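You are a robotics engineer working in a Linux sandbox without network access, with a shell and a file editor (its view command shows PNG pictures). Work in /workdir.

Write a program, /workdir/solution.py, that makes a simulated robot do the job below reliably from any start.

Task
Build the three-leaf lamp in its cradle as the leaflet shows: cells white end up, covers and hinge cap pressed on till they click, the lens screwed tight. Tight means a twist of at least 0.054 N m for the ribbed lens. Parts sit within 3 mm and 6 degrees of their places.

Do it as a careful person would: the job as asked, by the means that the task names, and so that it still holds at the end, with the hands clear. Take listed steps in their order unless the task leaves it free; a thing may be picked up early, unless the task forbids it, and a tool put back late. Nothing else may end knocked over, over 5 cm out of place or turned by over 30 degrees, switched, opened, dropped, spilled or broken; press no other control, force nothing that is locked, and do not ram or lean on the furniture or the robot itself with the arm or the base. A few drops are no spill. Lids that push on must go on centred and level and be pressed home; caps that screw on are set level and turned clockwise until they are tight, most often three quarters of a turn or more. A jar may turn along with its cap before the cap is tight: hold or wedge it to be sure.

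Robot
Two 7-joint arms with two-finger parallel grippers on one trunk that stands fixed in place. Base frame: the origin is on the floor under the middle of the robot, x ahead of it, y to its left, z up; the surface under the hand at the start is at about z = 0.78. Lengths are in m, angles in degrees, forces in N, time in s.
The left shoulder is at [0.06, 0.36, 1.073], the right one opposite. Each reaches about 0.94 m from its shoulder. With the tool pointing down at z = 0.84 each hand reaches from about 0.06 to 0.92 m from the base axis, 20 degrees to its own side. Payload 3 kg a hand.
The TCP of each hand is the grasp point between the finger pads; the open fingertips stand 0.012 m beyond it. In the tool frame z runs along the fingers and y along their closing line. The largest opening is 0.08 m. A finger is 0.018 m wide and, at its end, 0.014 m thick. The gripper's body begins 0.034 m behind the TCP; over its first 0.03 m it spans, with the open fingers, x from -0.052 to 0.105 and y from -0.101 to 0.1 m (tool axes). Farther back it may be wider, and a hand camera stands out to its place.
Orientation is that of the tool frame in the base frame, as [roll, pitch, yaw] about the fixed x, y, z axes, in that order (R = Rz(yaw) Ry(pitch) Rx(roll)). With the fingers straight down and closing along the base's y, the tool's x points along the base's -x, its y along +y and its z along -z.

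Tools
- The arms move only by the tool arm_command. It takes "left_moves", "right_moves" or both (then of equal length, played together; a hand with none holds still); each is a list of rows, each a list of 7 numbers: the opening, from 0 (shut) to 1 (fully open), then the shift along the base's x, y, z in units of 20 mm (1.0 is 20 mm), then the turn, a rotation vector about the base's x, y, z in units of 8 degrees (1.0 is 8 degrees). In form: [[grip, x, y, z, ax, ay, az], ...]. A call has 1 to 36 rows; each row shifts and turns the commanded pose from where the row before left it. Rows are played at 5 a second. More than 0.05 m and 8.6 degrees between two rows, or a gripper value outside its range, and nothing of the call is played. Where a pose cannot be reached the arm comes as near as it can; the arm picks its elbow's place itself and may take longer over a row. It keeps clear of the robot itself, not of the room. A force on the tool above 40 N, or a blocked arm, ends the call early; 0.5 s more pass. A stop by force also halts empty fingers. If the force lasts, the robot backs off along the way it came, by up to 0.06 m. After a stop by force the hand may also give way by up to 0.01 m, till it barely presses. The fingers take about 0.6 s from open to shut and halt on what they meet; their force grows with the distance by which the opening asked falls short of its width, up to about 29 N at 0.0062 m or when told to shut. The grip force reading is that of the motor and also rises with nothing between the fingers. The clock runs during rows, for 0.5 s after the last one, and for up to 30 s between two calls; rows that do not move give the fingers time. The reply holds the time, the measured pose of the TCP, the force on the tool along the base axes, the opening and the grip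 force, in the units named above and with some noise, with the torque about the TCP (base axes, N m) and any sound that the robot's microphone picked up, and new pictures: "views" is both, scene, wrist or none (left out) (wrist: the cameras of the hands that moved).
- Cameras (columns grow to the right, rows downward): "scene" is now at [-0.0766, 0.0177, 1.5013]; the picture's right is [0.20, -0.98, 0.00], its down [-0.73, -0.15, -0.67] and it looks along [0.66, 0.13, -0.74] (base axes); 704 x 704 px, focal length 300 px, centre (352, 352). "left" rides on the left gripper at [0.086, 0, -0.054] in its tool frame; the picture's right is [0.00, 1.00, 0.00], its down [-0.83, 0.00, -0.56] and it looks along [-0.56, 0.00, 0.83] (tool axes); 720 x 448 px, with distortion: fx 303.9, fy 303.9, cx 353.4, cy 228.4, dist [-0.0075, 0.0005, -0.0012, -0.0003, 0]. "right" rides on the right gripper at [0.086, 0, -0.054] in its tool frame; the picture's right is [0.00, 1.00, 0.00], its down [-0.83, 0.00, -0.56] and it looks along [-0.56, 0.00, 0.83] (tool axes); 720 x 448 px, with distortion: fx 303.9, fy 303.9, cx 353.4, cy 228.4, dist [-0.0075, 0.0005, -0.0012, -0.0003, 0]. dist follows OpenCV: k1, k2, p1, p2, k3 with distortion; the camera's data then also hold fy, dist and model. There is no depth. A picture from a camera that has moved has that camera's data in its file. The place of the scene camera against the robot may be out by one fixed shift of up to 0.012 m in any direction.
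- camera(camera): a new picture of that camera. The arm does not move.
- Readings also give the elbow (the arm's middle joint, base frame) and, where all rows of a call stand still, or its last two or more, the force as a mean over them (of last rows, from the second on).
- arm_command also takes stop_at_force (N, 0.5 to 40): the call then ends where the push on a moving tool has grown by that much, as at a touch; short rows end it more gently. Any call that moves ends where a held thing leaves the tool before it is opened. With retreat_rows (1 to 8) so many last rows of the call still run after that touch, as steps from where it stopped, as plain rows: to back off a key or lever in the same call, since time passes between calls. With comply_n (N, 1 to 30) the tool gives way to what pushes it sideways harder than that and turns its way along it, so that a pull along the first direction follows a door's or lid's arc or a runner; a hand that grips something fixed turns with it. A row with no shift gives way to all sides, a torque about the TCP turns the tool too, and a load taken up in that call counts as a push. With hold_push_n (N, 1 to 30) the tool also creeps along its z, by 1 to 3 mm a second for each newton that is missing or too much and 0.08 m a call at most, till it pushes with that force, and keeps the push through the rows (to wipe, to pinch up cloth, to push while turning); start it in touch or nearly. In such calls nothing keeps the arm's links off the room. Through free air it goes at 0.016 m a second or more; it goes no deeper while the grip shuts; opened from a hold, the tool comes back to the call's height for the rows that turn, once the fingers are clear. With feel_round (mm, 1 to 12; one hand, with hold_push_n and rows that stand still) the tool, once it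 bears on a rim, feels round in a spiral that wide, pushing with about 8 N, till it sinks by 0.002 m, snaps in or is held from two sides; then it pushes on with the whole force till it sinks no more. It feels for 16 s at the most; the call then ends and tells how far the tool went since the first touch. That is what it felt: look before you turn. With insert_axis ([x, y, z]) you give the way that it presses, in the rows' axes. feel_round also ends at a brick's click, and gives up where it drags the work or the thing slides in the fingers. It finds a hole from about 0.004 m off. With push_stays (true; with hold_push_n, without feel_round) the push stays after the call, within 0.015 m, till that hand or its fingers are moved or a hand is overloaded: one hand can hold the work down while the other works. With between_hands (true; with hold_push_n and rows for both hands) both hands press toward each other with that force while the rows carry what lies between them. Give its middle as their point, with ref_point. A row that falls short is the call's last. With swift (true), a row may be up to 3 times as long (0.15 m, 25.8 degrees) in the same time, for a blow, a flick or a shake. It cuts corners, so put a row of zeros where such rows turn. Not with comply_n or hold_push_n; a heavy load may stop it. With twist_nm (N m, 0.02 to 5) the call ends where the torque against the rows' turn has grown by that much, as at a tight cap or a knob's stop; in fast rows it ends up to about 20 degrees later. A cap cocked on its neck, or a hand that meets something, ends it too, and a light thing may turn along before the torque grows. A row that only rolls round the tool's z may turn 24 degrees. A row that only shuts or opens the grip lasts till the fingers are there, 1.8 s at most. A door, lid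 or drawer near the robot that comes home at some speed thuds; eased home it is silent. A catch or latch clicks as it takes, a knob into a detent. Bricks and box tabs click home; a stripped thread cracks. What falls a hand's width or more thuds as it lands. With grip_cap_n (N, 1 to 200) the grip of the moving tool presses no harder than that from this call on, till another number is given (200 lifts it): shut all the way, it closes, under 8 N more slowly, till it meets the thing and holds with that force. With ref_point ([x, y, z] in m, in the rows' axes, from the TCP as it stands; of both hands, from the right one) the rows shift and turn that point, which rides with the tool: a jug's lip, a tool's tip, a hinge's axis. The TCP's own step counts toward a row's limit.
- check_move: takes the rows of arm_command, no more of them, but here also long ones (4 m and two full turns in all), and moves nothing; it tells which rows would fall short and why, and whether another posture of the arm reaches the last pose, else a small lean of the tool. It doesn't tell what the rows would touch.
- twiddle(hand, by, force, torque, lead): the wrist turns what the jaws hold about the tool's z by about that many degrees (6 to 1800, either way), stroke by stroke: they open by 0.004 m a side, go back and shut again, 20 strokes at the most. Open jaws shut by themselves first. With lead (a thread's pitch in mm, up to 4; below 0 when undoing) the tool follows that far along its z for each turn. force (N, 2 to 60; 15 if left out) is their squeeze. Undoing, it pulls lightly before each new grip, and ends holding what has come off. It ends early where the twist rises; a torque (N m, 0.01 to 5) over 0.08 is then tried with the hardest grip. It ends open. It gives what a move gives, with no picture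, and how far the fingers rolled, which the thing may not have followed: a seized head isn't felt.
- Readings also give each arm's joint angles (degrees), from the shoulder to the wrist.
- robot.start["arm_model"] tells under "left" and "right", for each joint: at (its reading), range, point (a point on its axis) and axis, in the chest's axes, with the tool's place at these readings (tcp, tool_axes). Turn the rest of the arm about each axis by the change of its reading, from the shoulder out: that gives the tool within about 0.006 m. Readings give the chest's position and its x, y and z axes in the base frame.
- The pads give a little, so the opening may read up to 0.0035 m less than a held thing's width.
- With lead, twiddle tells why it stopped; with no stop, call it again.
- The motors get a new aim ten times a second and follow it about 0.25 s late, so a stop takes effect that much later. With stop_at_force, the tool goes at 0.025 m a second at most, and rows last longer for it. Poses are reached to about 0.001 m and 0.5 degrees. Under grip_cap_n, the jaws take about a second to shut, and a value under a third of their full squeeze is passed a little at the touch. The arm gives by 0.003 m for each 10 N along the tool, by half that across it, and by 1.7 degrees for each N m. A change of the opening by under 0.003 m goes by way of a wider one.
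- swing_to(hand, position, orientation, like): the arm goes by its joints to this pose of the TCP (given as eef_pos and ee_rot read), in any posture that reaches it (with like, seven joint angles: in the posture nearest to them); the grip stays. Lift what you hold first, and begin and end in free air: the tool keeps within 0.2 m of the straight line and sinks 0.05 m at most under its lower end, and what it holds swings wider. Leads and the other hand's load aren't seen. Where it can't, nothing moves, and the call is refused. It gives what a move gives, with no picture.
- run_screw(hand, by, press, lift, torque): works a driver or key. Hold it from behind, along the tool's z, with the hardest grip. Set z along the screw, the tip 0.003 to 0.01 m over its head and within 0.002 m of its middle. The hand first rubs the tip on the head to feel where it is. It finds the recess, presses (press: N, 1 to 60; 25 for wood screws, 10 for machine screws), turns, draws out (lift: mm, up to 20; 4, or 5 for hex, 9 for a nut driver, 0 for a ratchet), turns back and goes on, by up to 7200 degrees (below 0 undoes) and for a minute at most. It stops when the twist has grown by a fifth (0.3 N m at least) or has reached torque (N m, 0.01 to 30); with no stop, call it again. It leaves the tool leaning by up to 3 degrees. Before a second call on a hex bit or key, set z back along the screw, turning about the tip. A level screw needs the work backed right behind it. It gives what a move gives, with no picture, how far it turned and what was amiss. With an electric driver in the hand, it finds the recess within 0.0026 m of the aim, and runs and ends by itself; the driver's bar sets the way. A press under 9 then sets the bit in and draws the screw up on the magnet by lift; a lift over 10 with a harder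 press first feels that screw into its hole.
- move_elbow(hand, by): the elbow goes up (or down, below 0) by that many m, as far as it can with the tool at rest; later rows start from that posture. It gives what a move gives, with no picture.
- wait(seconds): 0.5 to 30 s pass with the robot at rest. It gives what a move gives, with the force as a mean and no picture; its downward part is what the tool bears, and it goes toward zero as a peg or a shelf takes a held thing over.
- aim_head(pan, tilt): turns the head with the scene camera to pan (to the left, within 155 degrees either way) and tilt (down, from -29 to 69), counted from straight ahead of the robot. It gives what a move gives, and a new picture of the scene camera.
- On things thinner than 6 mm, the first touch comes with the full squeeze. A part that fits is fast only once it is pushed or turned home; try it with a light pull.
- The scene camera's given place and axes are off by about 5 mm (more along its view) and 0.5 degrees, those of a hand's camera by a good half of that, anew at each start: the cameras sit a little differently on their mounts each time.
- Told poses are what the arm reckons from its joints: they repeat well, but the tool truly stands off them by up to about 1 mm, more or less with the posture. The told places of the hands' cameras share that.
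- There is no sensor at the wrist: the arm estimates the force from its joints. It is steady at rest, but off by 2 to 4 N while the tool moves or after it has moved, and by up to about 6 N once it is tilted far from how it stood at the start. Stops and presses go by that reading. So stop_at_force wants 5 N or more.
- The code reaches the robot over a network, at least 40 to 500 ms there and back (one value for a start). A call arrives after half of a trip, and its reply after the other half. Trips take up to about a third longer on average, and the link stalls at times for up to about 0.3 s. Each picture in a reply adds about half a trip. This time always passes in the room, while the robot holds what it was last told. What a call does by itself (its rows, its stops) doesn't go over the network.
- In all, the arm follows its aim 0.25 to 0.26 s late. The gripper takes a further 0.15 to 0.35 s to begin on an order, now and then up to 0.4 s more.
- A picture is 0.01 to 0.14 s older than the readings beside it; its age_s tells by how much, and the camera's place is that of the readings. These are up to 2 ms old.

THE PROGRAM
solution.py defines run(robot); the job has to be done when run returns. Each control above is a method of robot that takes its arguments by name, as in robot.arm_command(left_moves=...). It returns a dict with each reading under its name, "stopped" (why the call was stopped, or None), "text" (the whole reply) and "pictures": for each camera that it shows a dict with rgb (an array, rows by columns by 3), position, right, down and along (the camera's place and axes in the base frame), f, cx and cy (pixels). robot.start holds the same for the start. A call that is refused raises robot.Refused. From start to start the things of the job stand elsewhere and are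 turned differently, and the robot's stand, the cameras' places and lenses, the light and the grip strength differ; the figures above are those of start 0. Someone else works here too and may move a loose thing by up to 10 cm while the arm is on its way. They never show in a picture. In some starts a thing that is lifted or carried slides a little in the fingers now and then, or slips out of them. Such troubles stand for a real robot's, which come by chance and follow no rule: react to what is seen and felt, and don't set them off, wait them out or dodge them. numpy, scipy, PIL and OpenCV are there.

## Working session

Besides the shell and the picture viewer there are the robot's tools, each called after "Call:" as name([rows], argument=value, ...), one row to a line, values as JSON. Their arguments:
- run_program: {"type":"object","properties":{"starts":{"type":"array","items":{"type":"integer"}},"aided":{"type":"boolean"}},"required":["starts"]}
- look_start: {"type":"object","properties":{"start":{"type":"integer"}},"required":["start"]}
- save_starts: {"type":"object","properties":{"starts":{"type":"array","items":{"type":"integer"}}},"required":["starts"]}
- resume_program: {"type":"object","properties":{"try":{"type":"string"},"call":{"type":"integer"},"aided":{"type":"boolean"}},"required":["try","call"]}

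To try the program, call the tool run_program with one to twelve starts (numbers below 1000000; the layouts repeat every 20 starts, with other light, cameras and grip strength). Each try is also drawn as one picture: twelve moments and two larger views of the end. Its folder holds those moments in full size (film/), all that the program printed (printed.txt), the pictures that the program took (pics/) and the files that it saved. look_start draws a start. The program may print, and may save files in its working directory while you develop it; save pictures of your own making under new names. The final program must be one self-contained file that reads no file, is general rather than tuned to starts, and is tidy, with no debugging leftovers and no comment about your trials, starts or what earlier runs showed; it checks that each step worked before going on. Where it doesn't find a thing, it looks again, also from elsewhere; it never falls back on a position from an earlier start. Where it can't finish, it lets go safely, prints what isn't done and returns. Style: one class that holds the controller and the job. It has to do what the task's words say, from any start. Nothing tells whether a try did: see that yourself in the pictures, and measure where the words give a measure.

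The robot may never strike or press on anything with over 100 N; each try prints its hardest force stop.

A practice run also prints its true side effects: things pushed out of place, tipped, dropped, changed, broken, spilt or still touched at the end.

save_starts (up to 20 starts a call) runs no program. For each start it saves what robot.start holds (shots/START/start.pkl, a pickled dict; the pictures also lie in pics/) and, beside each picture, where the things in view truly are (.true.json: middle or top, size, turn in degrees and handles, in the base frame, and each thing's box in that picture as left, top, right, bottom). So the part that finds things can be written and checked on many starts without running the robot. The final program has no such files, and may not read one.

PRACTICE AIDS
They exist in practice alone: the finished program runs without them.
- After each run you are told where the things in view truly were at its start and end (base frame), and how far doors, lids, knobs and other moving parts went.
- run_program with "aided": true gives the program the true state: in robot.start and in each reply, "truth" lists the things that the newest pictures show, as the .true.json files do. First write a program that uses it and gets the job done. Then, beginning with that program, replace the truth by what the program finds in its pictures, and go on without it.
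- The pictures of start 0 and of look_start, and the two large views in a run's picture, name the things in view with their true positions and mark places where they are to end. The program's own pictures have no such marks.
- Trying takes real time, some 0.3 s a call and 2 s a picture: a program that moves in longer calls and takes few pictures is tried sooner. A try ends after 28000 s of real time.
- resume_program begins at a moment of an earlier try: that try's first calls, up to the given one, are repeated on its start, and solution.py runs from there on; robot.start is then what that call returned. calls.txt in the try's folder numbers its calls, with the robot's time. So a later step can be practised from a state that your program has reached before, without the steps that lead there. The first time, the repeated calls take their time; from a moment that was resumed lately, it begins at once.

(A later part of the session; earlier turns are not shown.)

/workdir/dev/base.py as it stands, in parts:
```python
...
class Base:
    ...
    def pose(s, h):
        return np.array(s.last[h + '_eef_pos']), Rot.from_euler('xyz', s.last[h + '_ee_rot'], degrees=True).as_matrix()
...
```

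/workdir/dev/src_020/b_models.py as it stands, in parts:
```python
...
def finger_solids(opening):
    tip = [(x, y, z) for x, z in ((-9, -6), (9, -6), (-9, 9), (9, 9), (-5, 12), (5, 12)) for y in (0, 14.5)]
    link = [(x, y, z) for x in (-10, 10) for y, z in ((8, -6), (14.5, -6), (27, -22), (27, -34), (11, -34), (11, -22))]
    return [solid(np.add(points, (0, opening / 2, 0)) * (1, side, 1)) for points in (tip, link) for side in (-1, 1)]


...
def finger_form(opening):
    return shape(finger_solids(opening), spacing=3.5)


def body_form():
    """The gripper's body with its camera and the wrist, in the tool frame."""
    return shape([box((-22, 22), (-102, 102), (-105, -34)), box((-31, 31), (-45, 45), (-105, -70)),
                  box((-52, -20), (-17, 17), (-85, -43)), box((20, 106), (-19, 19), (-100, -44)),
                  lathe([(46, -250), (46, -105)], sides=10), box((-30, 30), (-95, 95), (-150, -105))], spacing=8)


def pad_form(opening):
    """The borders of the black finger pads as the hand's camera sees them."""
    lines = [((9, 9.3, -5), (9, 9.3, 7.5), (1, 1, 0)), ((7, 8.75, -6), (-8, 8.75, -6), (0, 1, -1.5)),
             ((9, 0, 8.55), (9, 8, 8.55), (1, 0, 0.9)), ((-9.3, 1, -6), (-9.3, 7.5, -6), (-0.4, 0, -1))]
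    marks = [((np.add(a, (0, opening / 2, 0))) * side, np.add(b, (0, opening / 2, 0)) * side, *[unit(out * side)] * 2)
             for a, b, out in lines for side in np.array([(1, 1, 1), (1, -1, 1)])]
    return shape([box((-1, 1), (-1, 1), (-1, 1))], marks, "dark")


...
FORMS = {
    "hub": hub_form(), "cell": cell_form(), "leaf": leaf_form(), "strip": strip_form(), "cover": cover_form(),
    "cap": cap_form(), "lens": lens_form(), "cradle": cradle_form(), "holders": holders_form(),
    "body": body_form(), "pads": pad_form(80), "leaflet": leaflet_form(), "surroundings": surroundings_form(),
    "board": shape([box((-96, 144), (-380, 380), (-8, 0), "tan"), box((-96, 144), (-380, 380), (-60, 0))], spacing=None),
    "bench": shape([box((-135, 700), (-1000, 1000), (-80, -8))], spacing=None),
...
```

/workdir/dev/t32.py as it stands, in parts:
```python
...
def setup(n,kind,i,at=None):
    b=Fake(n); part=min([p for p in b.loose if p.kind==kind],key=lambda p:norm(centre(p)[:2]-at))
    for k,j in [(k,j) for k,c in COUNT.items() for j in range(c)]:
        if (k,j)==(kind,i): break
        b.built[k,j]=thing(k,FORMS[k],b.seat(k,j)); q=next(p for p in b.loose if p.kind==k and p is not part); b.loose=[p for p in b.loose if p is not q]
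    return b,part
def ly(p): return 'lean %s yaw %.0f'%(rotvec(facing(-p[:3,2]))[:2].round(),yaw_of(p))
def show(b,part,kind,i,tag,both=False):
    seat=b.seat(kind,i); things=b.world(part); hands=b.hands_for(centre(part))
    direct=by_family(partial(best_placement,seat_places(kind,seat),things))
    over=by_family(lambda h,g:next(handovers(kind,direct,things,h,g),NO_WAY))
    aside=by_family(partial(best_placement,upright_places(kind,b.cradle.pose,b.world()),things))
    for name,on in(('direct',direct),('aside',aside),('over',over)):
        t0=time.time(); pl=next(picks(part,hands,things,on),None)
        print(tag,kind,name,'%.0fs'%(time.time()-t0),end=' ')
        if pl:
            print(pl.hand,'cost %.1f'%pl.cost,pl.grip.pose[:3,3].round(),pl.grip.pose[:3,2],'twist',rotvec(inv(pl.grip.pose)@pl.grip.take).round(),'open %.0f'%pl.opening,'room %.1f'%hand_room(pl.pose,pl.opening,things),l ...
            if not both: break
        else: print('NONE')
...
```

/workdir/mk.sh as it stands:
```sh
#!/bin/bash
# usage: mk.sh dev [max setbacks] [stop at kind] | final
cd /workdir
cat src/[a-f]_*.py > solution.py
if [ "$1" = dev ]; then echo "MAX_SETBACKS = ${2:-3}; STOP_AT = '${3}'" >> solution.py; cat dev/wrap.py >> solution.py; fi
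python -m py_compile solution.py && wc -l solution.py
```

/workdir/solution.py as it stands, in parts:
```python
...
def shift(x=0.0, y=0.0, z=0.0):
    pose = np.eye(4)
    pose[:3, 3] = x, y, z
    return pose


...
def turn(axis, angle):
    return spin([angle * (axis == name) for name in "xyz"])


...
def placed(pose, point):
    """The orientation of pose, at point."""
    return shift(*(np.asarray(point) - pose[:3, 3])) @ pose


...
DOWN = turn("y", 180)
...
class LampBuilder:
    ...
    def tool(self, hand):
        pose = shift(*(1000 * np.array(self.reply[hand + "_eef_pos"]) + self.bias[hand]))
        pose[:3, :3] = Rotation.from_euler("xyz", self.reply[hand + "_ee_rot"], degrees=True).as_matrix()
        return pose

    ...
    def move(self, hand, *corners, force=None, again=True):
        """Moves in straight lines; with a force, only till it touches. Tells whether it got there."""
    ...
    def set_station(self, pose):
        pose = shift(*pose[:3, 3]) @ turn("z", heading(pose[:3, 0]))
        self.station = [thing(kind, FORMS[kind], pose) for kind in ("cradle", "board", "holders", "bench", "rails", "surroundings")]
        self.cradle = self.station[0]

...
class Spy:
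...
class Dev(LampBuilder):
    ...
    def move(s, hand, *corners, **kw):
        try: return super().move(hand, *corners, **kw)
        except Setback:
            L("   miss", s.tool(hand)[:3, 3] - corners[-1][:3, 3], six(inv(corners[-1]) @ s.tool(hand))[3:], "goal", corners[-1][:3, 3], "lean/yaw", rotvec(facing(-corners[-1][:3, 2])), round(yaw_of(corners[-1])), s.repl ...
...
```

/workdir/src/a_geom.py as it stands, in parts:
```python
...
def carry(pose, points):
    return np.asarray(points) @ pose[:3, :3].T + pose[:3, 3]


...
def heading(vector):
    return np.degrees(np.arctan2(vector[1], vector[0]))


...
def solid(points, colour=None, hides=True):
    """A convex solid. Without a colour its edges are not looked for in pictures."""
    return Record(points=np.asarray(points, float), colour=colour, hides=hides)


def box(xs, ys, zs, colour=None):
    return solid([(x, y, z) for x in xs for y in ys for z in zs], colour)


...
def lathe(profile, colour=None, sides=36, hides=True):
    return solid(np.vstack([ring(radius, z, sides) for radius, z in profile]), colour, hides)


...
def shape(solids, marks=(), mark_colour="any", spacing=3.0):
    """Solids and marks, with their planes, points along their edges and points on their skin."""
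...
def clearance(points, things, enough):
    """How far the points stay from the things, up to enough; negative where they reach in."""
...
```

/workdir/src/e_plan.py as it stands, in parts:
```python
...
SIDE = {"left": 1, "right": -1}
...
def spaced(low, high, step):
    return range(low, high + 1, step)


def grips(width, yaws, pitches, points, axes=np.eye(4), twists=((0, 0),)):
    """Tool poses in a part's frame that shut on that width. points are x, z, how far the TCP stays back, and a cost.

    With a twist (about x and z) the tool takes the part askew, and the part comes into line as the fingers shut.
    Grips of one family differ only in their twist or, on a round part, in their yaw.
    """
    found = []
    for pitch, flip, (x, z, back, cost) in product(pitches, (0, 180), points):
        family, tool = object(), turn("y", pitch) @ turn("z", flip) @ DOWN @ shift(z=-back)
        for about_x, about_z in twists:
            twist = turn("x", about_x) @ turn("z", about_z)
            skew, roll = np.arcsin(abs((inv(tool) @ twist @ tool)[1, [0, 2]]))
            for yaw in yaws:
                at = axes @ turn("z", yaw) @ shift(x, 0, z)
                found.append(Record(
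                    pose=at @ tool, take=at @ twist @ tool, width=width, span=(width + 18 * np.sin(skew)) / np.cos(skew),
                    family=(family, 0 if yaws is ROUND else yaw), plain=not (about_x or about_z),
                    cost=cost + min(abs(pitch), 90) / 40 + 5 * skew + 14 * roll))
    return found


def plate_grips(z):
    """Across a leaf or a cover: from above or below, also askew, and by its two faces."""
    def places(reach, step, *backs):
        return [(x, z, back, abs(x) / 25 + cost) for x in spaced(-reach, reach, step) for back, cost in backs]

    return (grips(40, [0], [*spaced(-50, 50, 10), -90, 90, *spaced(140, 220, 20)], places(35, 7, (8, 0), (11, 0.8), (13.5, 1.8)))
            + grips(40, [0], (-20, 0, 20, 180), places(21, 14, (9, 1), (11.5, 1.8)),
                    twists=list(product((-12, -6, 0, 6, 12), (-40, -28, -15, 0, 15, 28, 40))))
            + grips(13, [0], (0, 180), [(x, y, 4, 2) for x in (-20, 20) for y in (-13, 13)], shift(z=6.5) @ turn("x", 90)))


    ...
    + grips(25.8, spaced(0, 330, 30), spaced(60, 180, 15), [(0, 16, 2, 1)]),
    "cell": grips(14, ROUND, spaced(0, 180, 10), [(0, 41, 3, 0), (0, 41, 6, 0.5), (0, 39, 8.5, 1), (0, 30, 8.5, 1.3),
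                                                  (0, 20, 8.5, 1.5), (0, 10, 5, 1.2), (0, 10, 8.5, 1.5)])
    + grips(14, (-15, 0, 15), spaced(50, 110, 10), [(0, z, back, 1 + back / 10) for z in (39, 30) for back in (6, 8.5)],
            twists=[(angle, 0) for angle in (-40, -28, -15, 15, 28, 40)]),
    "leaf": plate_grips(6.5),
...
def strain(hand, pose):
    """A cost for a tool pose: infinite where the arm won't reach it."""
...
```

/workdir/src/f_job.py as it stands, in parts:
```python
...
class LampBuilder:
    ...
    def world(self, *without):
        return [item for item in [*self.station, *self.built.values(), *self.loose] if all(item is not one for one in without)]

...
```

View /workdir/v/a.png

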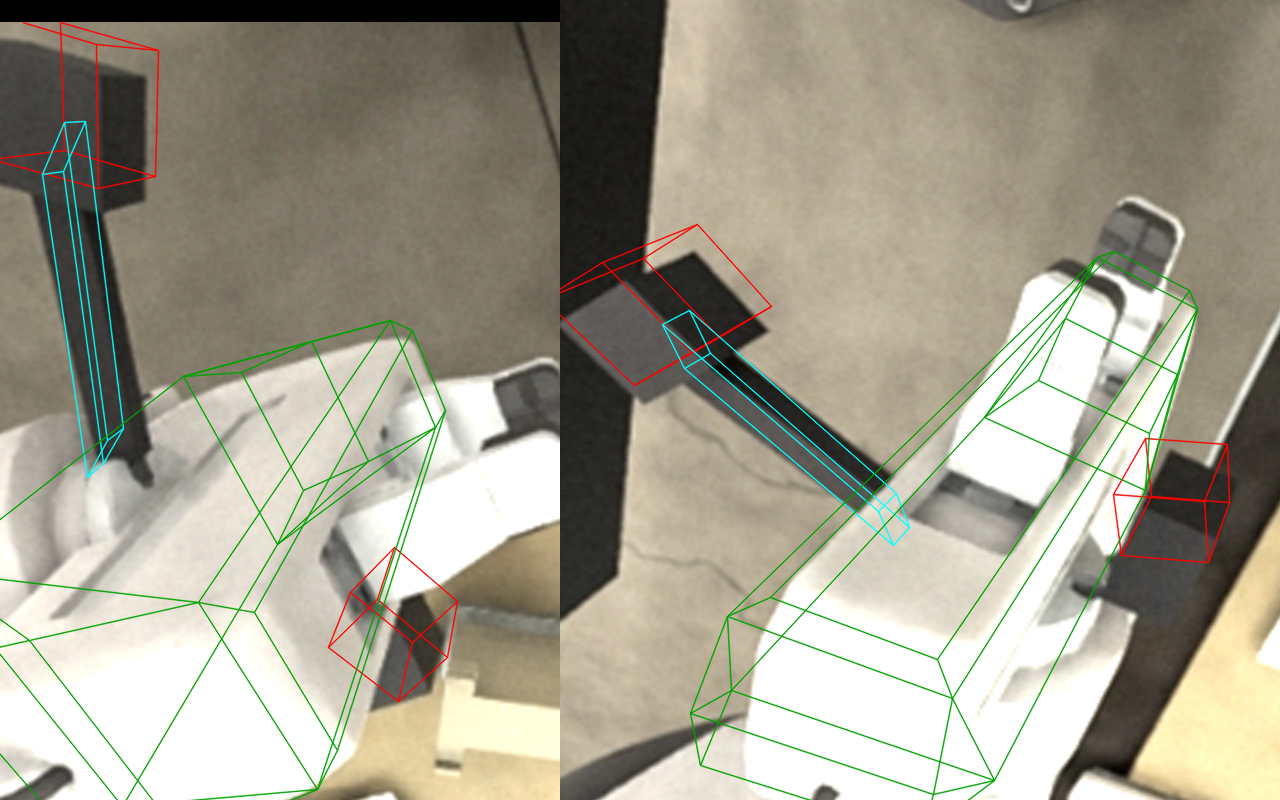

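```bash
cd /workdir; ./mk.sh dev; cat >> solution.py <<'E'
def run(robot):
    d = Dev(Spy(robot)); d.set_station(shift(600.5, 0, 788))
    d.opening["left"] = 0.0
    for yaw, leans in ((0, (0, 30, 40, 50, 60, 75)), (180, (0, 50, 56, 62, 70))):
        for lean in leans:
            P = shift(700, 600, 780) @ turn("y", -lean) @ turn("z", yaw) @ DOWN
            guess = max(12, 97 * np.sin(np.radians(lean)) - 44 * np.cos(np.radians(lean)) + 8 if yaw == 0 else 45)
            try:
                d.move("left", placed(d.aim["left"], (700, 600, 930)), shift(z=150) @ P, shift(z=guess + 12) @ P)
                d.move("left", shift(z=5) @ P, force=6)
                print("yaw", yaw, "lean", lean, "depth", round(d.tool("left")[2, 3] - 780, 1), d.reply["left_ft_force"], d.reply["left_ft_torque"])
            except Setback as e: print(e)
    d.move("left", shift(z=100) @ d.aim["left"])
E
```

```text
1666 solution.py
```

Call:
run_program(starts=[12], aided=true)

```text
start 12: the program ran to its end; ended at 59 s after 24 calls; force stops 0; side effects: none; picture: runs/022_start12/film.png
truly, at the start (base frame, m): orange hub middle [0.689, 0.21, 0.825], turned -70.0 degrees; purple cell middle [0.553, 0.245, 0.813], turned -90.0 degrees; grey leaf middle [0.515, 0.325, 0.794], turned 106.0 degrees; light strip middle [0.547, -0.205, 0.8], turned -90.0 degrees; purple cell middle [0.553, 0.2, 0.813], turned -90.0 degrees; grey leaf middle [0.625, 0.315, 0.794], turned 90.0 degrees; light strip middle [0.625, -0.205, 0.8], turned -90.0 degrees; purple cell middle [0.553, 0.155, 0.813], turned -90.0 degrees; grey leaf middle [0.814, 0.386, 0.787], turned -126.0 degrees; light strip middle [0.703, -0.205, 0.8], turned -90.0 degrees; opal cover middle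 [0.522, -0.395, 0.79], turned 178.0 degrees; opal cover middle [0.626, -0.288, 0.794], turned -179.0 degrees; opal cover middle [0.626, -0.403, 0.792], turned 119.0 degrees; orange hinge cap middle [0.693, 0.096, 0.801], turned -90.0 degrees; ribbed lens middle [0.799, -0.317, 0.793], turned -98.0 degrees; lamp cradle middle [0.622, 0.0, 0.825], turned -90.0 degrees
truly, at the end (base frame, m): orange hub middle [0.689, 0.21, 0.825], turned -70.0 degrees; purple cell middle [0.553, 0.245, 0.813], turned -90.0 degrees; grey leaf middle [0.515, 0.325, 0.794], turned 106.0 degrees; light strip middle [0.547, -0.205, 0.8], turned -90.0 degrees; purple cell middle [0.553, 0.2, 0.813], turned -90.0 degrees; grey leaf middle [0.625, 0.315, 0.794], turned 90.0 degrees; light strip middle [0.625, -0.205, 0.8], turned -90.0 degrees; purple cell middle [0.553, 0.155, 0.813], turned -90.0 degrees; grey leaf middle [0.814, 0.386, 0.787], turned -126.0 degrees; light strip middle [0.703, -0.205, 0.8], turned -90.0 degrees; opal cover middle [0.522, -0.395, 0.79], turned 178.0 degrees; opal cover middle [0.626, -0.288, 0.794], turned -179.0 degrees; opal cover middle [0.626, -0.403, 0.792], turned 119.0 degrees; orange hinge cap middle [0.693, 0.096, 0.801], turned -90.0 degrees; ribbed lens middle [0.799, -0.317, 0.793], turned -98.0 degrees; LED plate middle [0.905, 0.731, 0.781], turned -30.0 degrees
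yaw 0 lean 0 depth 12.8 [1.6, -1.5, 0.3] [0.19, 0.14, 0.0]
yaw 0 lean 30 depth 15.4 [-0.1, -0.9, -1.5] [0.34, -0.22, 0.09]
yaw 0 lean 40 depth 24.0 [2.0, -1.7, 0.0] [0.44, 0.13, 0.28]
yaw 0 lean 50 depth 42.1 [1.3, -2.2, -0.8] [0.53, -0.01, 0.2]
yaw 0 lean 60 depth 59.9 [0.5, -1.1, 2.6] [0.78, 0.44, 0.2]
the left hand did not get where it was sent (None)
yaw 180 lean 0 depth 12.5 [-0.5, -1.9, -2.4] [0.15, -0.04, 0.1]
yaw 180 lean 50 depth 15.1 [-0.7, -0.9, -0.9] [0.43, 0.06, 0.1]
yaw 180 lean 56 depth 18.0 [-0.6, -2.5, 0.7] [0.59, 0.11, 0.27]
the left hand did not get where it was sent (None)
the left hand did not get where it was sent (None)
```

```bash
cd /workdir; python - <<'E'
p='src/b_models.py'; s=open(p).read()
s=s.replace("tip = [(x, y, z) for x, z in ((-9, -6), (9, -6), (-9, 9), (9, 9), (-5, 12), (5, 12)) for y in (0, 14.5)]","tip = list(product((-9, 9), (0, 14.5), (-6, 12)))")
a=s.index("def body_form"); b=s.index("def pad_form")
s=s[:a]+'''def body_form():
    """The gripper's body with its cameras and the wrist, in the tool frame."""
    def prism(section, half_width):
        return solid([(x, y, z) for x, z in section for y in (-half_width, half_width)])

    return shape([prism([(x * side, z) for x, z in ((17, -34), (22, -48), (22, -105)) for side in (-1, 1)], 101),
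                  box((-31, 31), (-45, 45), (-105, -70)), box((-52, -20), (-17, 17), (-85, -46)),
                  prism([(97, -50), (77, -63), (111, -70), (91, -84)], 17), prism([(85, -66), (91, -76), (20, -88), (28, -104)], 6),
                  lathe([(46, -250), (46, -105)], sides=10), box((-30, 30), (-95, 95), (-150, -105))], spacing=8)


'''+s[b:]
open(p,'w').write(s)
p='src/e_plan.py'; s=open(p).read()
s=s.replace("twists=((0, 0),)):","twists=((0, 0, 0),)):")
s=s.replace("With a twist (about x and z) the tool takes the part askew, and the part comes into line as the fingers shut.","With a twist (turns about x and z, and a step aside) the tool comes askew, and the shutting fingers bring the part in line.")
s=s.replace('''        for about_x, about_z in twists:
            twist = turn("x", about_x) @ turn("z", about_z)
            skew, roll = np.arcsin(abs((inv(tool) @ twist @ tool)[1, [0, 2]]))
''','''        for about_x, about_z, aside in twists:
            twist = turn("x", about_x) @ turn("z", about_z) @ shift(y=aside)
            skew, roll = np.arcsin(abs((inv(tool) @ twist @ tool)[1, [0, 2]]))
            span = (width + 18 * np.sin(skew)) / np.cos(skew) + 2 * abs(aside)
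''')
s=s.replace("width=width, span=(width + 18 * np.sin(skew)) / np.cos(skew),","width=width, span=span,")
s=s.replace("plain=not (about_x or about_z),","plain=not (about_x or about_z or aside),").replace("+ 5 * skew + 14 * roll))","+ 5 * skew + 14 * roll + abs(aside) / 8))")
s=s.replace("twists=list(product((-12, -6, 0, 6, 12), (-40, -28, -15, 0, 15, 28, 40))))","twists=list(product((-12, -6, 0, 6, 12), (-40, -28, -15, 0, 15, 28, 40), [0])))")
s=s.replace('''    + grips(14, (-15, 0, 15), spaced(50, 110, 10), [(0, z, back, 1 + back / 10) for z in (39, 30) for back in (6, 8.5)],
            twists=[(angle, 0) for angle in (-40, -28, -15, 15, 28, 40)]),''','''    + grips(14, (-15, 0, 15), spaced(50, 100, 10), [(0, z, back, 1 + back / 10) for z in (33, 25) for back in (7, 9.5)],
            twists=list(product((-20, -10, 0, 10, 20), [0], (-26, -13, 0, 13, 26)))),''')
s=s.replace("(0, 39, 8.5, 1), (0, 30, 8.5, 1.3),","(0, 39, 9, 1), (0, 30, 9, 1.3),").replace("(0, 20, 8.5, 1.5), (0, 10, 5, 1.2), (0, 10, 8.5, 1.5)])","(0, 20, 8, 1.5), (0, 10, 5, 1.2), (0, 10, 8, 1.5)])")
open(p,'w').write(s)
E
cd dev; sed -i "s/'open %.0f'%pl.opening/(inv(pl.grip.pose)@pl.grip.take)[:3,3].round(),'open %.0f'%pl.opening/" t32.py; (timeout 560 python t32.py cell > /tmp/o1 &  timeout 560 python t32.py cover hub > /tmp/o2; wait); cat /tmp/o1 /tmp/o2
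```

```text
3 cell direct 46s NONE
3 cell aside 36s NONE
3 cell over 35s NONE
17 cell direct 23s right cost 13.3 [ 9. -0. 36.] [-0.94  0.   -0.34] twist [ 0.  0. -0.] [ 0. 13.  0.] open 54 room 1.1 lean [  0. -19.] yaw -0 | then lean [68. 18.] yaw 105 18
17 cell aside 26s NONE
17 cell over 25s NONE
8 cell direct 7s left cost 8.8 [ 8. -0. 42.] [-0.94  0.   -0.34] twist [ 0.  0. -0.] [-0.  0.  0.] open 28 room 1.1 lean [-1. 20.] yaw 3 | then lean [-70.   0.] yaw -90 22
8 cell aside 8s left cost 8.7 [ 8.  0. 42.] [-0.94  0.   -0.34] twist [0. 0. 0.] [0. 0. 0.] open 28 room 1.1 lean [-1. 20.] yaw -177 | then lean [-61.  35.] yaw 60 [574. 257. 830.]
8 cell over 8s left cost 7.1 [ 8. -0. 10.] [-1.  0.  0.] twist [0. 0. 0.] [ 0. -0.  0.] open 28 room 3.0 lean [0. 0.] yaw 3 | then lean [-45.  -0.] yaw -90 ('lean [45. -0.] yaw 90', array([ 400.,  -31., 1001.]), [[0.0, 0.0, -1.0], [-0.0, 0.0, 44.0]])
19 hub direct 0s NONE
19 hub aside 0s NONE
19 hub over 2s left cost 8.8 [-1.  2. 15.] [ 0.48 -0.84  0.26] twist [-0.  0. -0.] [ 0. -0.  0.] open 40 room 1.1 lean [  0. -15.] yaw -0 | then lean [-53.   0.] yaw -90 ('lean [53.  0.] yaw 90', array([ 400.,  -42., 1008.]), [[-0.0, 0.0, -1.0], [-2.2, 3.9, 56.0]])
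0 cover direct 7s right cost 6.9 [-21.   0.  18.] [ 0.  0. -1.] twist [ 0.  0. 28.] [0. 0. 0.] open 69 room 3.3 lean [0. 0.] yaw 28 | then lean [0. 0.] yaw 60 0
3 cover direct 7s right cost 12.1 [11. -0. 20.] [-0.34  0.   -0.94] twist [15. -1. 24.] [-0.  3.  0.] open 66 room 2.0 lean [17. -3.] yaw 42 | then lean [ 17. -10.] yaw 60 0
6 cover direct 7s right cost 13.9 [-25.   0.  20.] [ 0.34  0.   -0.94] twist [19. -2. 36.] [-1.  4.  1.] open 75 room 2.7 lean [15. -1.] yaw 48 | then lean [ 17. -10.] yaw 60 0
19 cover direct 3s right cost 7.5 [-7.  0. 18.] [ 0.  0. -1.] twist [ -0.   0. -40.] [ 0. -0.  0.] open 80 room 6.0 lean [0. 0.] yaw -21 | then lean [0. 0.] yaw 60 0
```

```bash
cd /workdir/dev; cat > t33.py <<'E'
from t32 import *
for n,at in((3,(721,52)),(17,(820,-29))):
    b,part=setup(n,'cell',2,at); part.pose=part.pose@turn('z',heading(part.pose[2,:2])); th=[t for t in b.world(part) if t.kind in('cradle','leaflet','board','bench','hub','cap','lens')]
    for aside in(0,14,26):
        R=[]
        for pitch in range(36,80,3):
            for z in range(12,46,3):
                for depth in(3.5,5):
                    back=12+(9*np.cos(np.radians(pitch))-depth)/np.sin(np.radians(pitch))
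                    p=part.pose@shift(0,-aside*np.sign(part.pose[1,1])*-1,z)@turn('y',pitch)@turn('z',0)@DOWN@shift(z=-back)
                    if p[0,0]>0: p=p@turn('z',180)
                    f=clearance(carry(p,finger_form(21+2*aside).skin),th,12)
                    if f>0: R.append((min(f,clearance(carry(p,FORMS['body'].skin),th,12)),f,pitch,z,depth,back,p))
        for r in sorted(R,key=lambda e:-e[0])[:3]: print(n,aside,np.round(r[:6],1),ly(r[6]),carry(inv(b.cradle.pose),r[6][:3,3]).round(),[round(strain(h,r[6]),1) for h in SIDE])
E
time python t33.py
```

```text
3 0 [ 4.9  4.9 51.  30.   3.5 14.8] lean [ 0. -4.] yaw 0 [174.   2.  31.] [np.float64(0.2), np.float64(0.6)]
3 0 [ 4.1  4.1 51.  33.   3.5 14.8] lean [ 0. -4.] yaw 0 [176.   2.  33.] [np.float64(0.2), np.float64(0.6)]
3 0 [ 3.4  3.4 51.  36.   3.5 14.8] lean [ 0. -4.] yaw 0 [178.   2.  35.] [np.float64(0.2), np.float64(0.7)]
3 14 [ 4.9  4.9 51.  30.   3.5 14.8] lean [ 0. -4.] yaw 0 [174.  16.  31.] [np.float64(0.2), np.float64(0.8)]
3 14 [ 4.1  4.1 51.  33.   3.5 14.8] lean [ 0. -4.] yaw 0 [176.  16.  33.] [np.float64(0.2), np.float64(0.8)]
3 14 [ 3.4  3.4 51.  36.   3.5 14.8] lean [ 0. -4.] yaw 0 [178.  16.  35.] [np.float64(0.2), np.float64(0.9)]
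3 26 [ 4.9  4.9 51.  30.   3.5 14.8] lean [ 0. -4.] yaw 0 [174.  28.  31.] [np.float64(0.2), np.float64(0.9)]
3 26 [ 4.1  4.1 51.  33.   3.5 14.8] lean [ 0. -4.] yaw 0 [176.  28.  33.] [np.float64(0.2), np.float64(1.0)]
3 26 [ 3.4  3.4 51.  36.   3.5 14.8] lean [ 0. -4.] yaw 0 [178.  28.  35.] [np.float64(0.2), np.float64(1.0)]
17 0 [ 4.1  5.9 54.  27.   3.5 14.2] lean [ 0. -3.] yaw 0 [171.  21.  28.] [inf, inf]
17 0 [ 3.7  4.9 54.  30.   3.5 14.2] lean [ 0. -3.] yaw 0 [173.  21.  30.] [inf, inf]
17 0 [ 3.7  8.7 51.  18.   3.5 14.8] lean [0. 0.] yaw 0 [165.  21.  23.] [inf, inf]
17 14 [ 5.1  7.6 51.  12.   3.5 14.8] lean [0. 0.] yaw 0 [160.  35.  20.] [inf, inf]
17 14 [ 5.1  6.8 54.  12.   3.5 14.2] lean [ 0. -3.] yaw 0 [159.  35.  19.] [inf, inf]
17 14 [ 5.1  6.9 54.  12.   5.  12.4] lean [ 0. -3.] yaw 0 [159.  35.  17.] [inf, inf]
17 26 [ 9.1  9.1 57.  15.   3.5 13.7] lean [ 0. -6.] yaw 0 [161.  47.  20.] [inf, inf]
17 26 [ 8.8  8.8 60.  18.   3.5 13.2] lean [ 0. -9.] yaw 0 [163.  47.  22.] [inf, inf]
17 26 [ 8.8  8.8 57.  18.   3.5 13.7] lean [ 0. -6.] yaw 0 [163.  47.  22.] [inf, inf]
real	0m8.752s
user	0m8.271s
sys	0m0.214s
```

```bash
cd /workdir; ls; cat mk.sh; wc -l src/*; ls runs | tail -5
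```

```text
__pycache__
dev
mk.sh
pics
runs
shots
solution.py
src
start0
v
#!/bin/bash
# usage: mk.sh dev [max setbacks] [stop at kind] | final
cd /workdir
cat src/[a-f]_*.py > solution.py
if [ "$1" = dev ]; then echo "MAX_SETBACKS = ${2:-3}; STOP_AT = '${3}'" >> solution.py; cat dev/wrap.py >> solution.py; fi
python -m py_compile solution.py && wc -l solution.py
  237 src/a_geom.py
  117 src/b_models.py
  184 src/c_vision.py
  188 src/d_detect.py
  260 src/e_plan.py
  583 src/f_job.py
 1569 total
020_start5
020_start7
020_start9
021_start12
022_start12
```

```bash
cd /workdir; cat src/a_geom.py src/b_models.py
```

```text
"""Builds the three-leaf lamp in its cradle with two arms and their hand cameras.

Lengths are in mm and angles in degrees. A pose is a 4 x 4 matrix in the base frame.
Every part is modelled as a few convex solids; the same models serve to find the parts in
pictures, to measure how they sit in the fingers, and to keep the hands clear of things.
"""
from contextlib import suppress
from functools import lru_cache, partial
from itertools import islice, product
from types import SimpleNamespace as Record

import cv2
import numpy as np
from numpy.linalg import inv, norm
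from scipy.spatial import ConvexHull
from scipy.spatial.transform import Rotation


# ---------------------------------------------------------------- poses

def shift(x=0.0, y=0.0, z=0.0):
    pose = np.eye(4)
    pose[:3, 3] = x, y, z
    return pose


def spin(vector):
    """The turn about the origin by a rotation vector."""
    pose = np.eye(4)
    pose[:3, :3] = cv2.Rodrigues(np.radians(np.asarray(vector, float)))[0]
    return pose


def turn(axis, angle):
    return spin([angle * (axis == name) for name in "xyz"])


def rotvec(pose):
    return Rotation.from_matrix(pose[:3, :3]).as_rotvec(degrees=True)


def carry(pose, points):
    return np.asarray(points) @ pose[:3, :3].T + pose[:3, 3]


def placed(pose, point):
    """The orientation of pose, at point."""
    return shift(*(np.asarray(point) - pose[:3, 3])) @ pose


def angle_between(a, b):
    return np.degrees(np.arctan2(norm(np.cross(a, b)), np.dot(a, b)))


def unit(vectors):
    return vectors / np.maximum(norm(vectors, axis=-1, keepdims=True), 1e-9)


def heading(vector):
    return np.degrees(np.arctan2(vector[1], vector[0]))


def wrap(angle, period=360.0):
    return (angle + period / 2) % period - period / 2


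def facing(direction):
    """The shortest turn that takes z to the direction."""
    return spin(unit(np.cross(UP, direction) + (1e-8, 0, 0)) * angle_between(UP, direction))


UP = np.array([0.0, 0.0, 1.0])
DOWN = turn("y", 180)


# ---------------------------------------------------------------- solids

COLOURS = ["any", "orange", "purple", "white", "dark", "tan", "bright"]


def solid(points, colour=None, hides=True):
    """A convex solid. Without a colour its edges are not looked for in pictures."""
    return Record(points=np.asarray(points, float), colour=colour, hides=hides)


def box(xs, ys, zs, colour=None):
    return solid([(x, y, z) for x in xs for y in ys for z in zs], colour)


def ring(radius, z, sides=36):
    angles = np.linspace(0, 2 * np.pi, sides, endpoint=False)
    radius *= 2 / (1 + np.cos(np.pi / sides))
    return np.c_[radius * np.cos(angles), radius * np.sin(angles), np.full(sides, z)]


def lathe(profile, colour=None, sides=36, hides=True):
    return solid(np.vstack([ring(radius, z, sides) for radius, z in profile]), colour, hides)


def outline(length, width, corner, z):
    """A rectangle with round corners."""
    arc = [(np.cos(a), np.sin(a)) for a in np.linspace(0, np.pi / 2, 4)]
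    quarter = np.array([(length / 2 + corner * (c - 1), width / 2 + corner * (s - 1), z) for c, s in arc])
    half = np.vstack([quarter, quarter[::-1] * (-1, 1, 1)])
    return np.vstack([half, half * (-1, -1, 1)])


def slab(length, width, corner, profile, colour, hides=True):
    layers = [outline(length - 2 * inset, width - 2 * inset, corner - inset, z) for inset, z in profile]
    return solid(np.vstack(layers), colour, hides)


def moved(pose, solids):
    return [solid(carry(pose, s.points), s.colour, s.hides) for s in solids]


def threefold(solids):
    return [s for angle in (0, 120, 240) for s in moved(turn("z", angle), solids)]


def loop(points, normal=UP):
    """A closed line that shows on a face, as edges."""
    return [(a, b, normal, normal) for a, b in zip(points, np.roll(points, -1, axis=0))]


def hull_edges(hull):
    for face, neighbours in enumerate(hull.neighbors):
        for corner, other in enumerate(neighbours):
            first, second = hull.equations[[face, other], :3]
            if other > face and first @ second < 0.99999:
                a, b = hull.points[np.delete(hull.simplices[face], corner)]
                yield a, b, first, second


def edge_points(edges, colour):
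    """Rows of point, step along the edge, the normals of its two faces, and colour."""
    rows = [np.empty((0, 13))]
    for a, b, first, second in edges:
        count = max(1, round(norm(b - a) / 1.2))
        points = a + np.outer((np.arange(count) + 0.5) / count, b - a)
        rows.append(np.c_[points, np.tile(np.r_[(b - a) / count, first, second, COLOURS.index(colour)], (count, 1))])
    return np.vstack(rows)


def flush(rows, hull):
    """Which edge points show no edge, because the hull carries one of their faces on."""
    def inside(one, two):
        points = rows[:, :3] + 0.3 * (one * rows[:, 6:9] + two * rows[:, 9:12])
        return (points @ hull.equations[:, :3].T + hull.equations[:, 3]).max(1) < 0

    return (inside(1, -1) | inside(-1, 1)) & ~inside(1, 1)


def skin(hull, spacing):
    """Points spread over the faces of a hull."""
    points = []
    for corners in hull.points[hull.simplices]:
        apex = np.argmax(norm(np.roll(corners, 1, 0) - np.roll(corners, -1, 0), axis=1))
        a, b, c = np.roll(corners, -apex, 0)
        u, v = np.meshgrid(*(np.linspace(0, 1, int(norm(p - a) / spacing) + 2) for p in (b, c)))
        points.append(a + np.c_[u[u + v < 1.001], v[u + v < 1.001]] @ np.array([b - a, c - a]))
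    points = np.vstack(points)
    return points[np.unique((points / (0.6 * spacing)).round(), axis=0, return_index=True)[1]]


def shape(solids, marks=(), mark_colour="any", spacing=3.0):
    """Solids and marks, with their planes, points along their edges and points on their skin."""
    hulls = [ConvexHull(s.points) for s in solids]
    rows = [edge_points(marks, mark_colour)]
    for s, hull in zip(solids, hulls):
        if s.colour:
            own = edge_points(hull_edges(hull), s.colour)
            for other, other_hull in zip(solids, hulls):
                if other is not s and other.colour == s.colour:
                    own = own[~flush(own, other_hull)]
            rows.append(own)
    rows = np.vstack(rows)
    bend = (rows[:, 6:9] * rows[:, 9:12]).sum(1)
    planes = [np.unique(hull.equations.round(4), axis=0) for s, hull in zip(solids, hulls) if s.hides]
    corners = np.vstack([s.points for s in solids])
    middle = (corners.min(0) + corners.max(0)) / 2 * (0, 0, 1)
    return Record(
        solids=solids, corners=corners, low=corners.min(0), high=corners.max(0), middle=middle,
        radius=norm(corners - middle, axis=1).max(),
        planes=np.vstack(planes).astype(np.float32), starts=np.cumsum([0] + [len(p) for p in planes[:-1]]),
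        points=rows[:, :3], steps=rows[:, 3:6], first=rows[:, 6:9], second=rows[:, 9:12], colours=rows[:, 12],
        sharp=(bend < 0.6) | (bend > 0.99999), main=np.bincount(rows[:, 12].astype(int), minlength=1).argmax(),
        skin=np.vstack([skin(hull, spacing) for hull in hulls]) if spacing else corners)


def thing(kind, form, pose):
    return Record(kind=kind, form=form, pose=pose, merit=0.7, flat=False, refusals=0)


def centre(item):
    return carry(item.pose, item.form.middle)


def distances(form, points):
    """How far points (in the frame of the form) lie outside it; negative inside."""
    heights = points.astype(np.float32) @ form.planes[:, :3].T + form.planes[:, 3]
    return np.maximum.reduceat(heights, form.starts, axis=1).min(1)


def hidden(points, eye, item, margin):
    """Which points the item, grown by margin, hides from the eye."""
    back = inv(item.pose)
    points, eye, form = carry(back, points), carry(back, eye), item.form
    rays, to_middle = points - eye, form.middle - eye
    along = np.clip(rays @ to_middle / (rays * rays).sum(1), 0, 1)
    result = norm(along[:, None] * rays - to_middle, axis=1) < form.radius + 1
    if result.any():
        near = points[result].astype(np.float32) @ form.planes[:, :3].T + form.planes[:, 3] - margin
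        far = (form.planes[:, :3] @ eye + form.planes[:, 3] - margin).astype(np.float32)
        cross = near / np.where(near == far, 1, near - far)
        enter = np.where(near > 0, np.where(far > 0, 2, cross), 0)
        leave = np.where(far > 0, np.where(near > 0, -1, cross), 1)
        result[result] = (np.maximum.reduceat(enter, form.starts, axis=1)
                          < np.minimum.reduceat(leave, form.starts, axis=1)).any(1)
    return result


def overlap(item, other):
    """The share of the item that lies within the other's bounds."""
    points = carry(inv(other.pose) @ item.pose, 0.7 * item.form.skin + 0.3 * item.form.middle)
    return ((points > other.form.low) & (points < other.form.high)).all(1).mean()


def clearance(points, things, enough):
    """How far the points stay from the things, up to enough; negative where they reach in."""
    least = enough
    for item in things:
        local = carry(inv(item.pose), points)
        local = local[((local > item.form.low - enough) & (local < item.form.high + enough)).all(1)]
        if len(local):
            least = min(least, float(distances(item.form, local).min()))
    return least


# ---------------------------------------------------------------- models

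def hub_form():
    fork = []
    for ys in ((4.6, 7.5), (-7.5, -4.6)):
        foot = [(x, y, z) for y in ys for x, z in ((26, 58.6), (37.7, 58.6), (41.5, 62.4), (41.5, 65.6), (26, 65.6))]
        fork += [solid(foot, "orange"), box((26, 32.2), ys, (65.6, 72.4), "orange"), box((36, 41.5), ys, (65.6, 72.4), "orange")]
    body = [(15.2, 27), (25.7, 34.8), (28, 39.4), (28, 71.8)]
    holes = [edge for angle in (60, 180, 300) for edge in loop(carry(turn("z", angle) @ shift(x=14.5), ring(7.4, 71.8, 20)))]
    return shape([lathe([(4.5, 0), (12.9, 7.5), (12.9, 27)], "any", 24), lathe(body),
                  lathe(body + [(24.2, 75)], "orange", hides=False), *threefold(fork)], holes + loop(ring(22.9, 75)))


def cell_form():
    return shape([lathe([(5.8, 0), (7, 1.2), (7, 42.6)], "purple", 24), lathe([(7, 42.6), (7, 47.2)], "white", 24),
                  lathe([(7, 47.2), (7, 48), (6.6, 48.4)], "purple", 24)], loop(ring(4.6, 48.4, 20)), spacing=2)


def leaf_form():
    walls = [box((-41, 41), (17.5 * s, 19.5 * s), (1, 12.5)) for s in (-1, 1)]
    walls += [box((39.5 * s, 41.5 * s), (-18, 18), (1, 12.5)) for s in (-1, 1)]
    pin = moved(shift(50.8, 0, 7.5) @ turn("x", 90), [lathe([(1.5, 3.8 * s), (1.5, 9.1 * s)], "white", 12) for s in (-1, 1)])
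    body = slab(84, 40, 4.5, [(2.7, 0), (0.8, 0.8), (0, 2.7), (0, 12.3), (0.7, 13)], "dark", hides=False)
    return shape([body, box((-40, 40), (-18, 18), (0.5, 3)), box((41.9, 54.6), (-3.8, 3.8), (4.3, 11.4), "dark"), *walls, *pin],
                 loop(outline(77.4, 33.4, 2, 12.8)))


def strip_form():
    return shape([box((-37, 37), (-15, 15), (0, 1.6), "white"), box((-4, 4), (-6, 6), (1.6, 5.2), "dark")])


def cover_form():
    return shape([slab(84, 40, 3.2, [(1.7, 4), (0.5, 4.5), (0, 5.7), (0, 10.5), (0.75, 12.25), (2.5, 13)], "white"),
                  box((-38, 38), (-16, 16), (0, 4), "white")])


def cap_form():
    return shape([lathe([(41, 0), (41, 2)], "orange", 48), lathe([(26.9, 2), (26.9, 18), (26, 19)], "orange"),
                  lathe([(22.1, 19), (22.1, 25.6)], "orange"), lathe([(19.6, 25.6), (19.6, 26.3)], "white")],
                 loop(ring(24.5, 0), -UP))


def lens_form():
    return shape([lathe([(25.5, 0), (25.5, 16.3), (23.8, 19.6), (19, 23.3), (11, 25.4), (3, 26)], "white")],
                 loop(ring(22.5, 0), -UP))


def cradle_form():
    arm = [box((22, 124), (-19.9, 19.9), (7.7, 8), "white"), box((62.3, 120), (-12.9, 12.9), (8, 69.2), "tan"),
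           box((108.3, 120), (-24.3, 24.3), (62, 69.2), "tan"),
           *(box((108.3, 120), (21.3 * s, 24.3 * s), (69.2, 75.2), "tan") for s in (-1, 1))]
    pins = [s for y in (-11, 11) for s in moved(shift(36.2, y), [lathe([(2.4, 8), (2.4, 71)], "any", 10)])]
    return shape([lathe([(34, 7.7), (34, 8)], "white"), lathe([(21.9, 8), (21.9, 34)], "tan"), *pins, *threefold(arm)],
                 loop(ring(13.4, 34)))


def finger_solids(opening):
    tip = list(product((-9, 9), (0, 14.5), (-6, 12)))
    link = [(x, y, z) for x in (-10, 10) for y, z in ((8, -6), (14.5, -6), (27, -22), (27, -34), (11, -34), (11, -22))]
    return [solid(np.add(points, (0, opening / 2, 0)) * (1, side, 1)) for points in (tip, link) for side in (-1, 1)]


@lru_cache(maxsize=None)
def finger_form(opening):
    return shape(finger_solids(opening), spacing=3.5)


def body_form():
    """The gripper's body with its cameras and the wrist, in the tool frame."""
    def prism(section, half_width):
        return solid([(x, y, z) for x, z in section for y in (-half_width, half_width)])

    return shape([prism([(x * side, z) for x, z in ((17, -34), (22, -48), (22, -105)) for side in (-1, 1)], 101),
                  box((-31, 31), (-45, 45), (-105, -70)), box((-52, -20), (-17, 17), (-85, -46)),
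                  prism([(97, -50), (77, -63), (111, -70), (91, -84)], 17), prism([(85, -66), (91, -76), (20, -88), (28, -104)], 6),
                  lathe([(46, -250), (46, -105)], sides=10), box((-30, 30), (-95, 95), (-150, -105))], spacing=8)


def pad_form(opening):
    """The borders of the black finger pads as the hand's camera sees them."""
    lines = [((9, 9.3, -5), (9, 9.3, 7.5), (1, 1, 0)), ((7, 8.75, -6), (-8, 8.75, -6), (0, 1, -1.5)),
             ((9, 0, 8.55), (9, 8, 8.55), (1, 0, 0.9)), ((-9.3, 1, -6), (-9.3, 7.5, -6), (-0.4, 0, -1))]
    marks = [((np.add(a, (0, opening / 2, 0))) * side, np.add(b, (0, opening / 2, 0)) * side, *[unit(out * side)] * 2)
             for a, b, out in lines for side in np.array([(1, 1, 1), (1, -1, 1)])]
    return shape([box((-1, 1), (-1, 1), (-1, 1))], marks, "dark")


def holders_form():
    rings = [s for x, y, radius, top in ((82, 208, 19.8, 24), (-48, 155, 11.4, 16), (-48, 200, 11.4, 16), (-48, 245, 11.4, 16))
             for s in moved(shift(x, y), [lathe([(radius, 0), (radius, top)], "tan", 20)])]
    risers = [box((x - 10, x + 10), (y - 5, y + 5), (0, 9.5), "tan") for x in (-54, 24, 102) for y in (-229, -181)]
    return shape(rings + risers, spacing=None)


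def leaflet_form():
    face = [(x, y, z) for y in (-210, 210) for x, z in ((0, 0), (0, 4), (167, 265), (171, 263), (6, 0))]
    return shape([solid(face, "white"), box((3, 190), (-210, 210), (0, 2), "white")], spacing=None)


def surroundings_form():
    """The press, its button and the trays of other work, all to be kept clear of."""
    return shape([box((255, 560), (-570, -380), (-8, 500)), box((256, 336), (-382, -301), (-8, 59)),
                  box((277, 315), (-360, -322), (59, 80)), box((233, 258), (-362, -330), (-8, 30)),
                  box((262, 340), (-310, -255), (-8, 65)),
                  box((-100, 240), (-900, -575), (-8, 30)), box((-100, 240), (765, 1000), (-8, 90)),
                  box((320, 700), (330, 1000), (-8, 65))], spacing=None)


FORMS = {
    "hub": hub_form(), "cell": cell_form(), "leaf": leaf_form(), "strip": strip_form(), "cover": cover_form(),
    "cap": cap_form(), "lens": lens_form(), "cradle": cradle_form(), "holders": holders_form(),
    "body": body_form(), "pads": pad_form(80), "leaflet": leaflet_form(), "surroundings": surroundings_form(),
    "board": shape([box((-96, 144), (-380, 380), (-8, 0), "tan"), box((-96, 144), (-380, 380), (-60, 0))], spacing=None),
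    "bench": shape([box((-135, 700), (-1000, 1000), (-80, -8))], spacing=None),
    "rails": shape([box(xs, (-1000, 1000), (-9, -8), "white") for xs in ((-150, -131), (223, 245))], spacing=None)}
```

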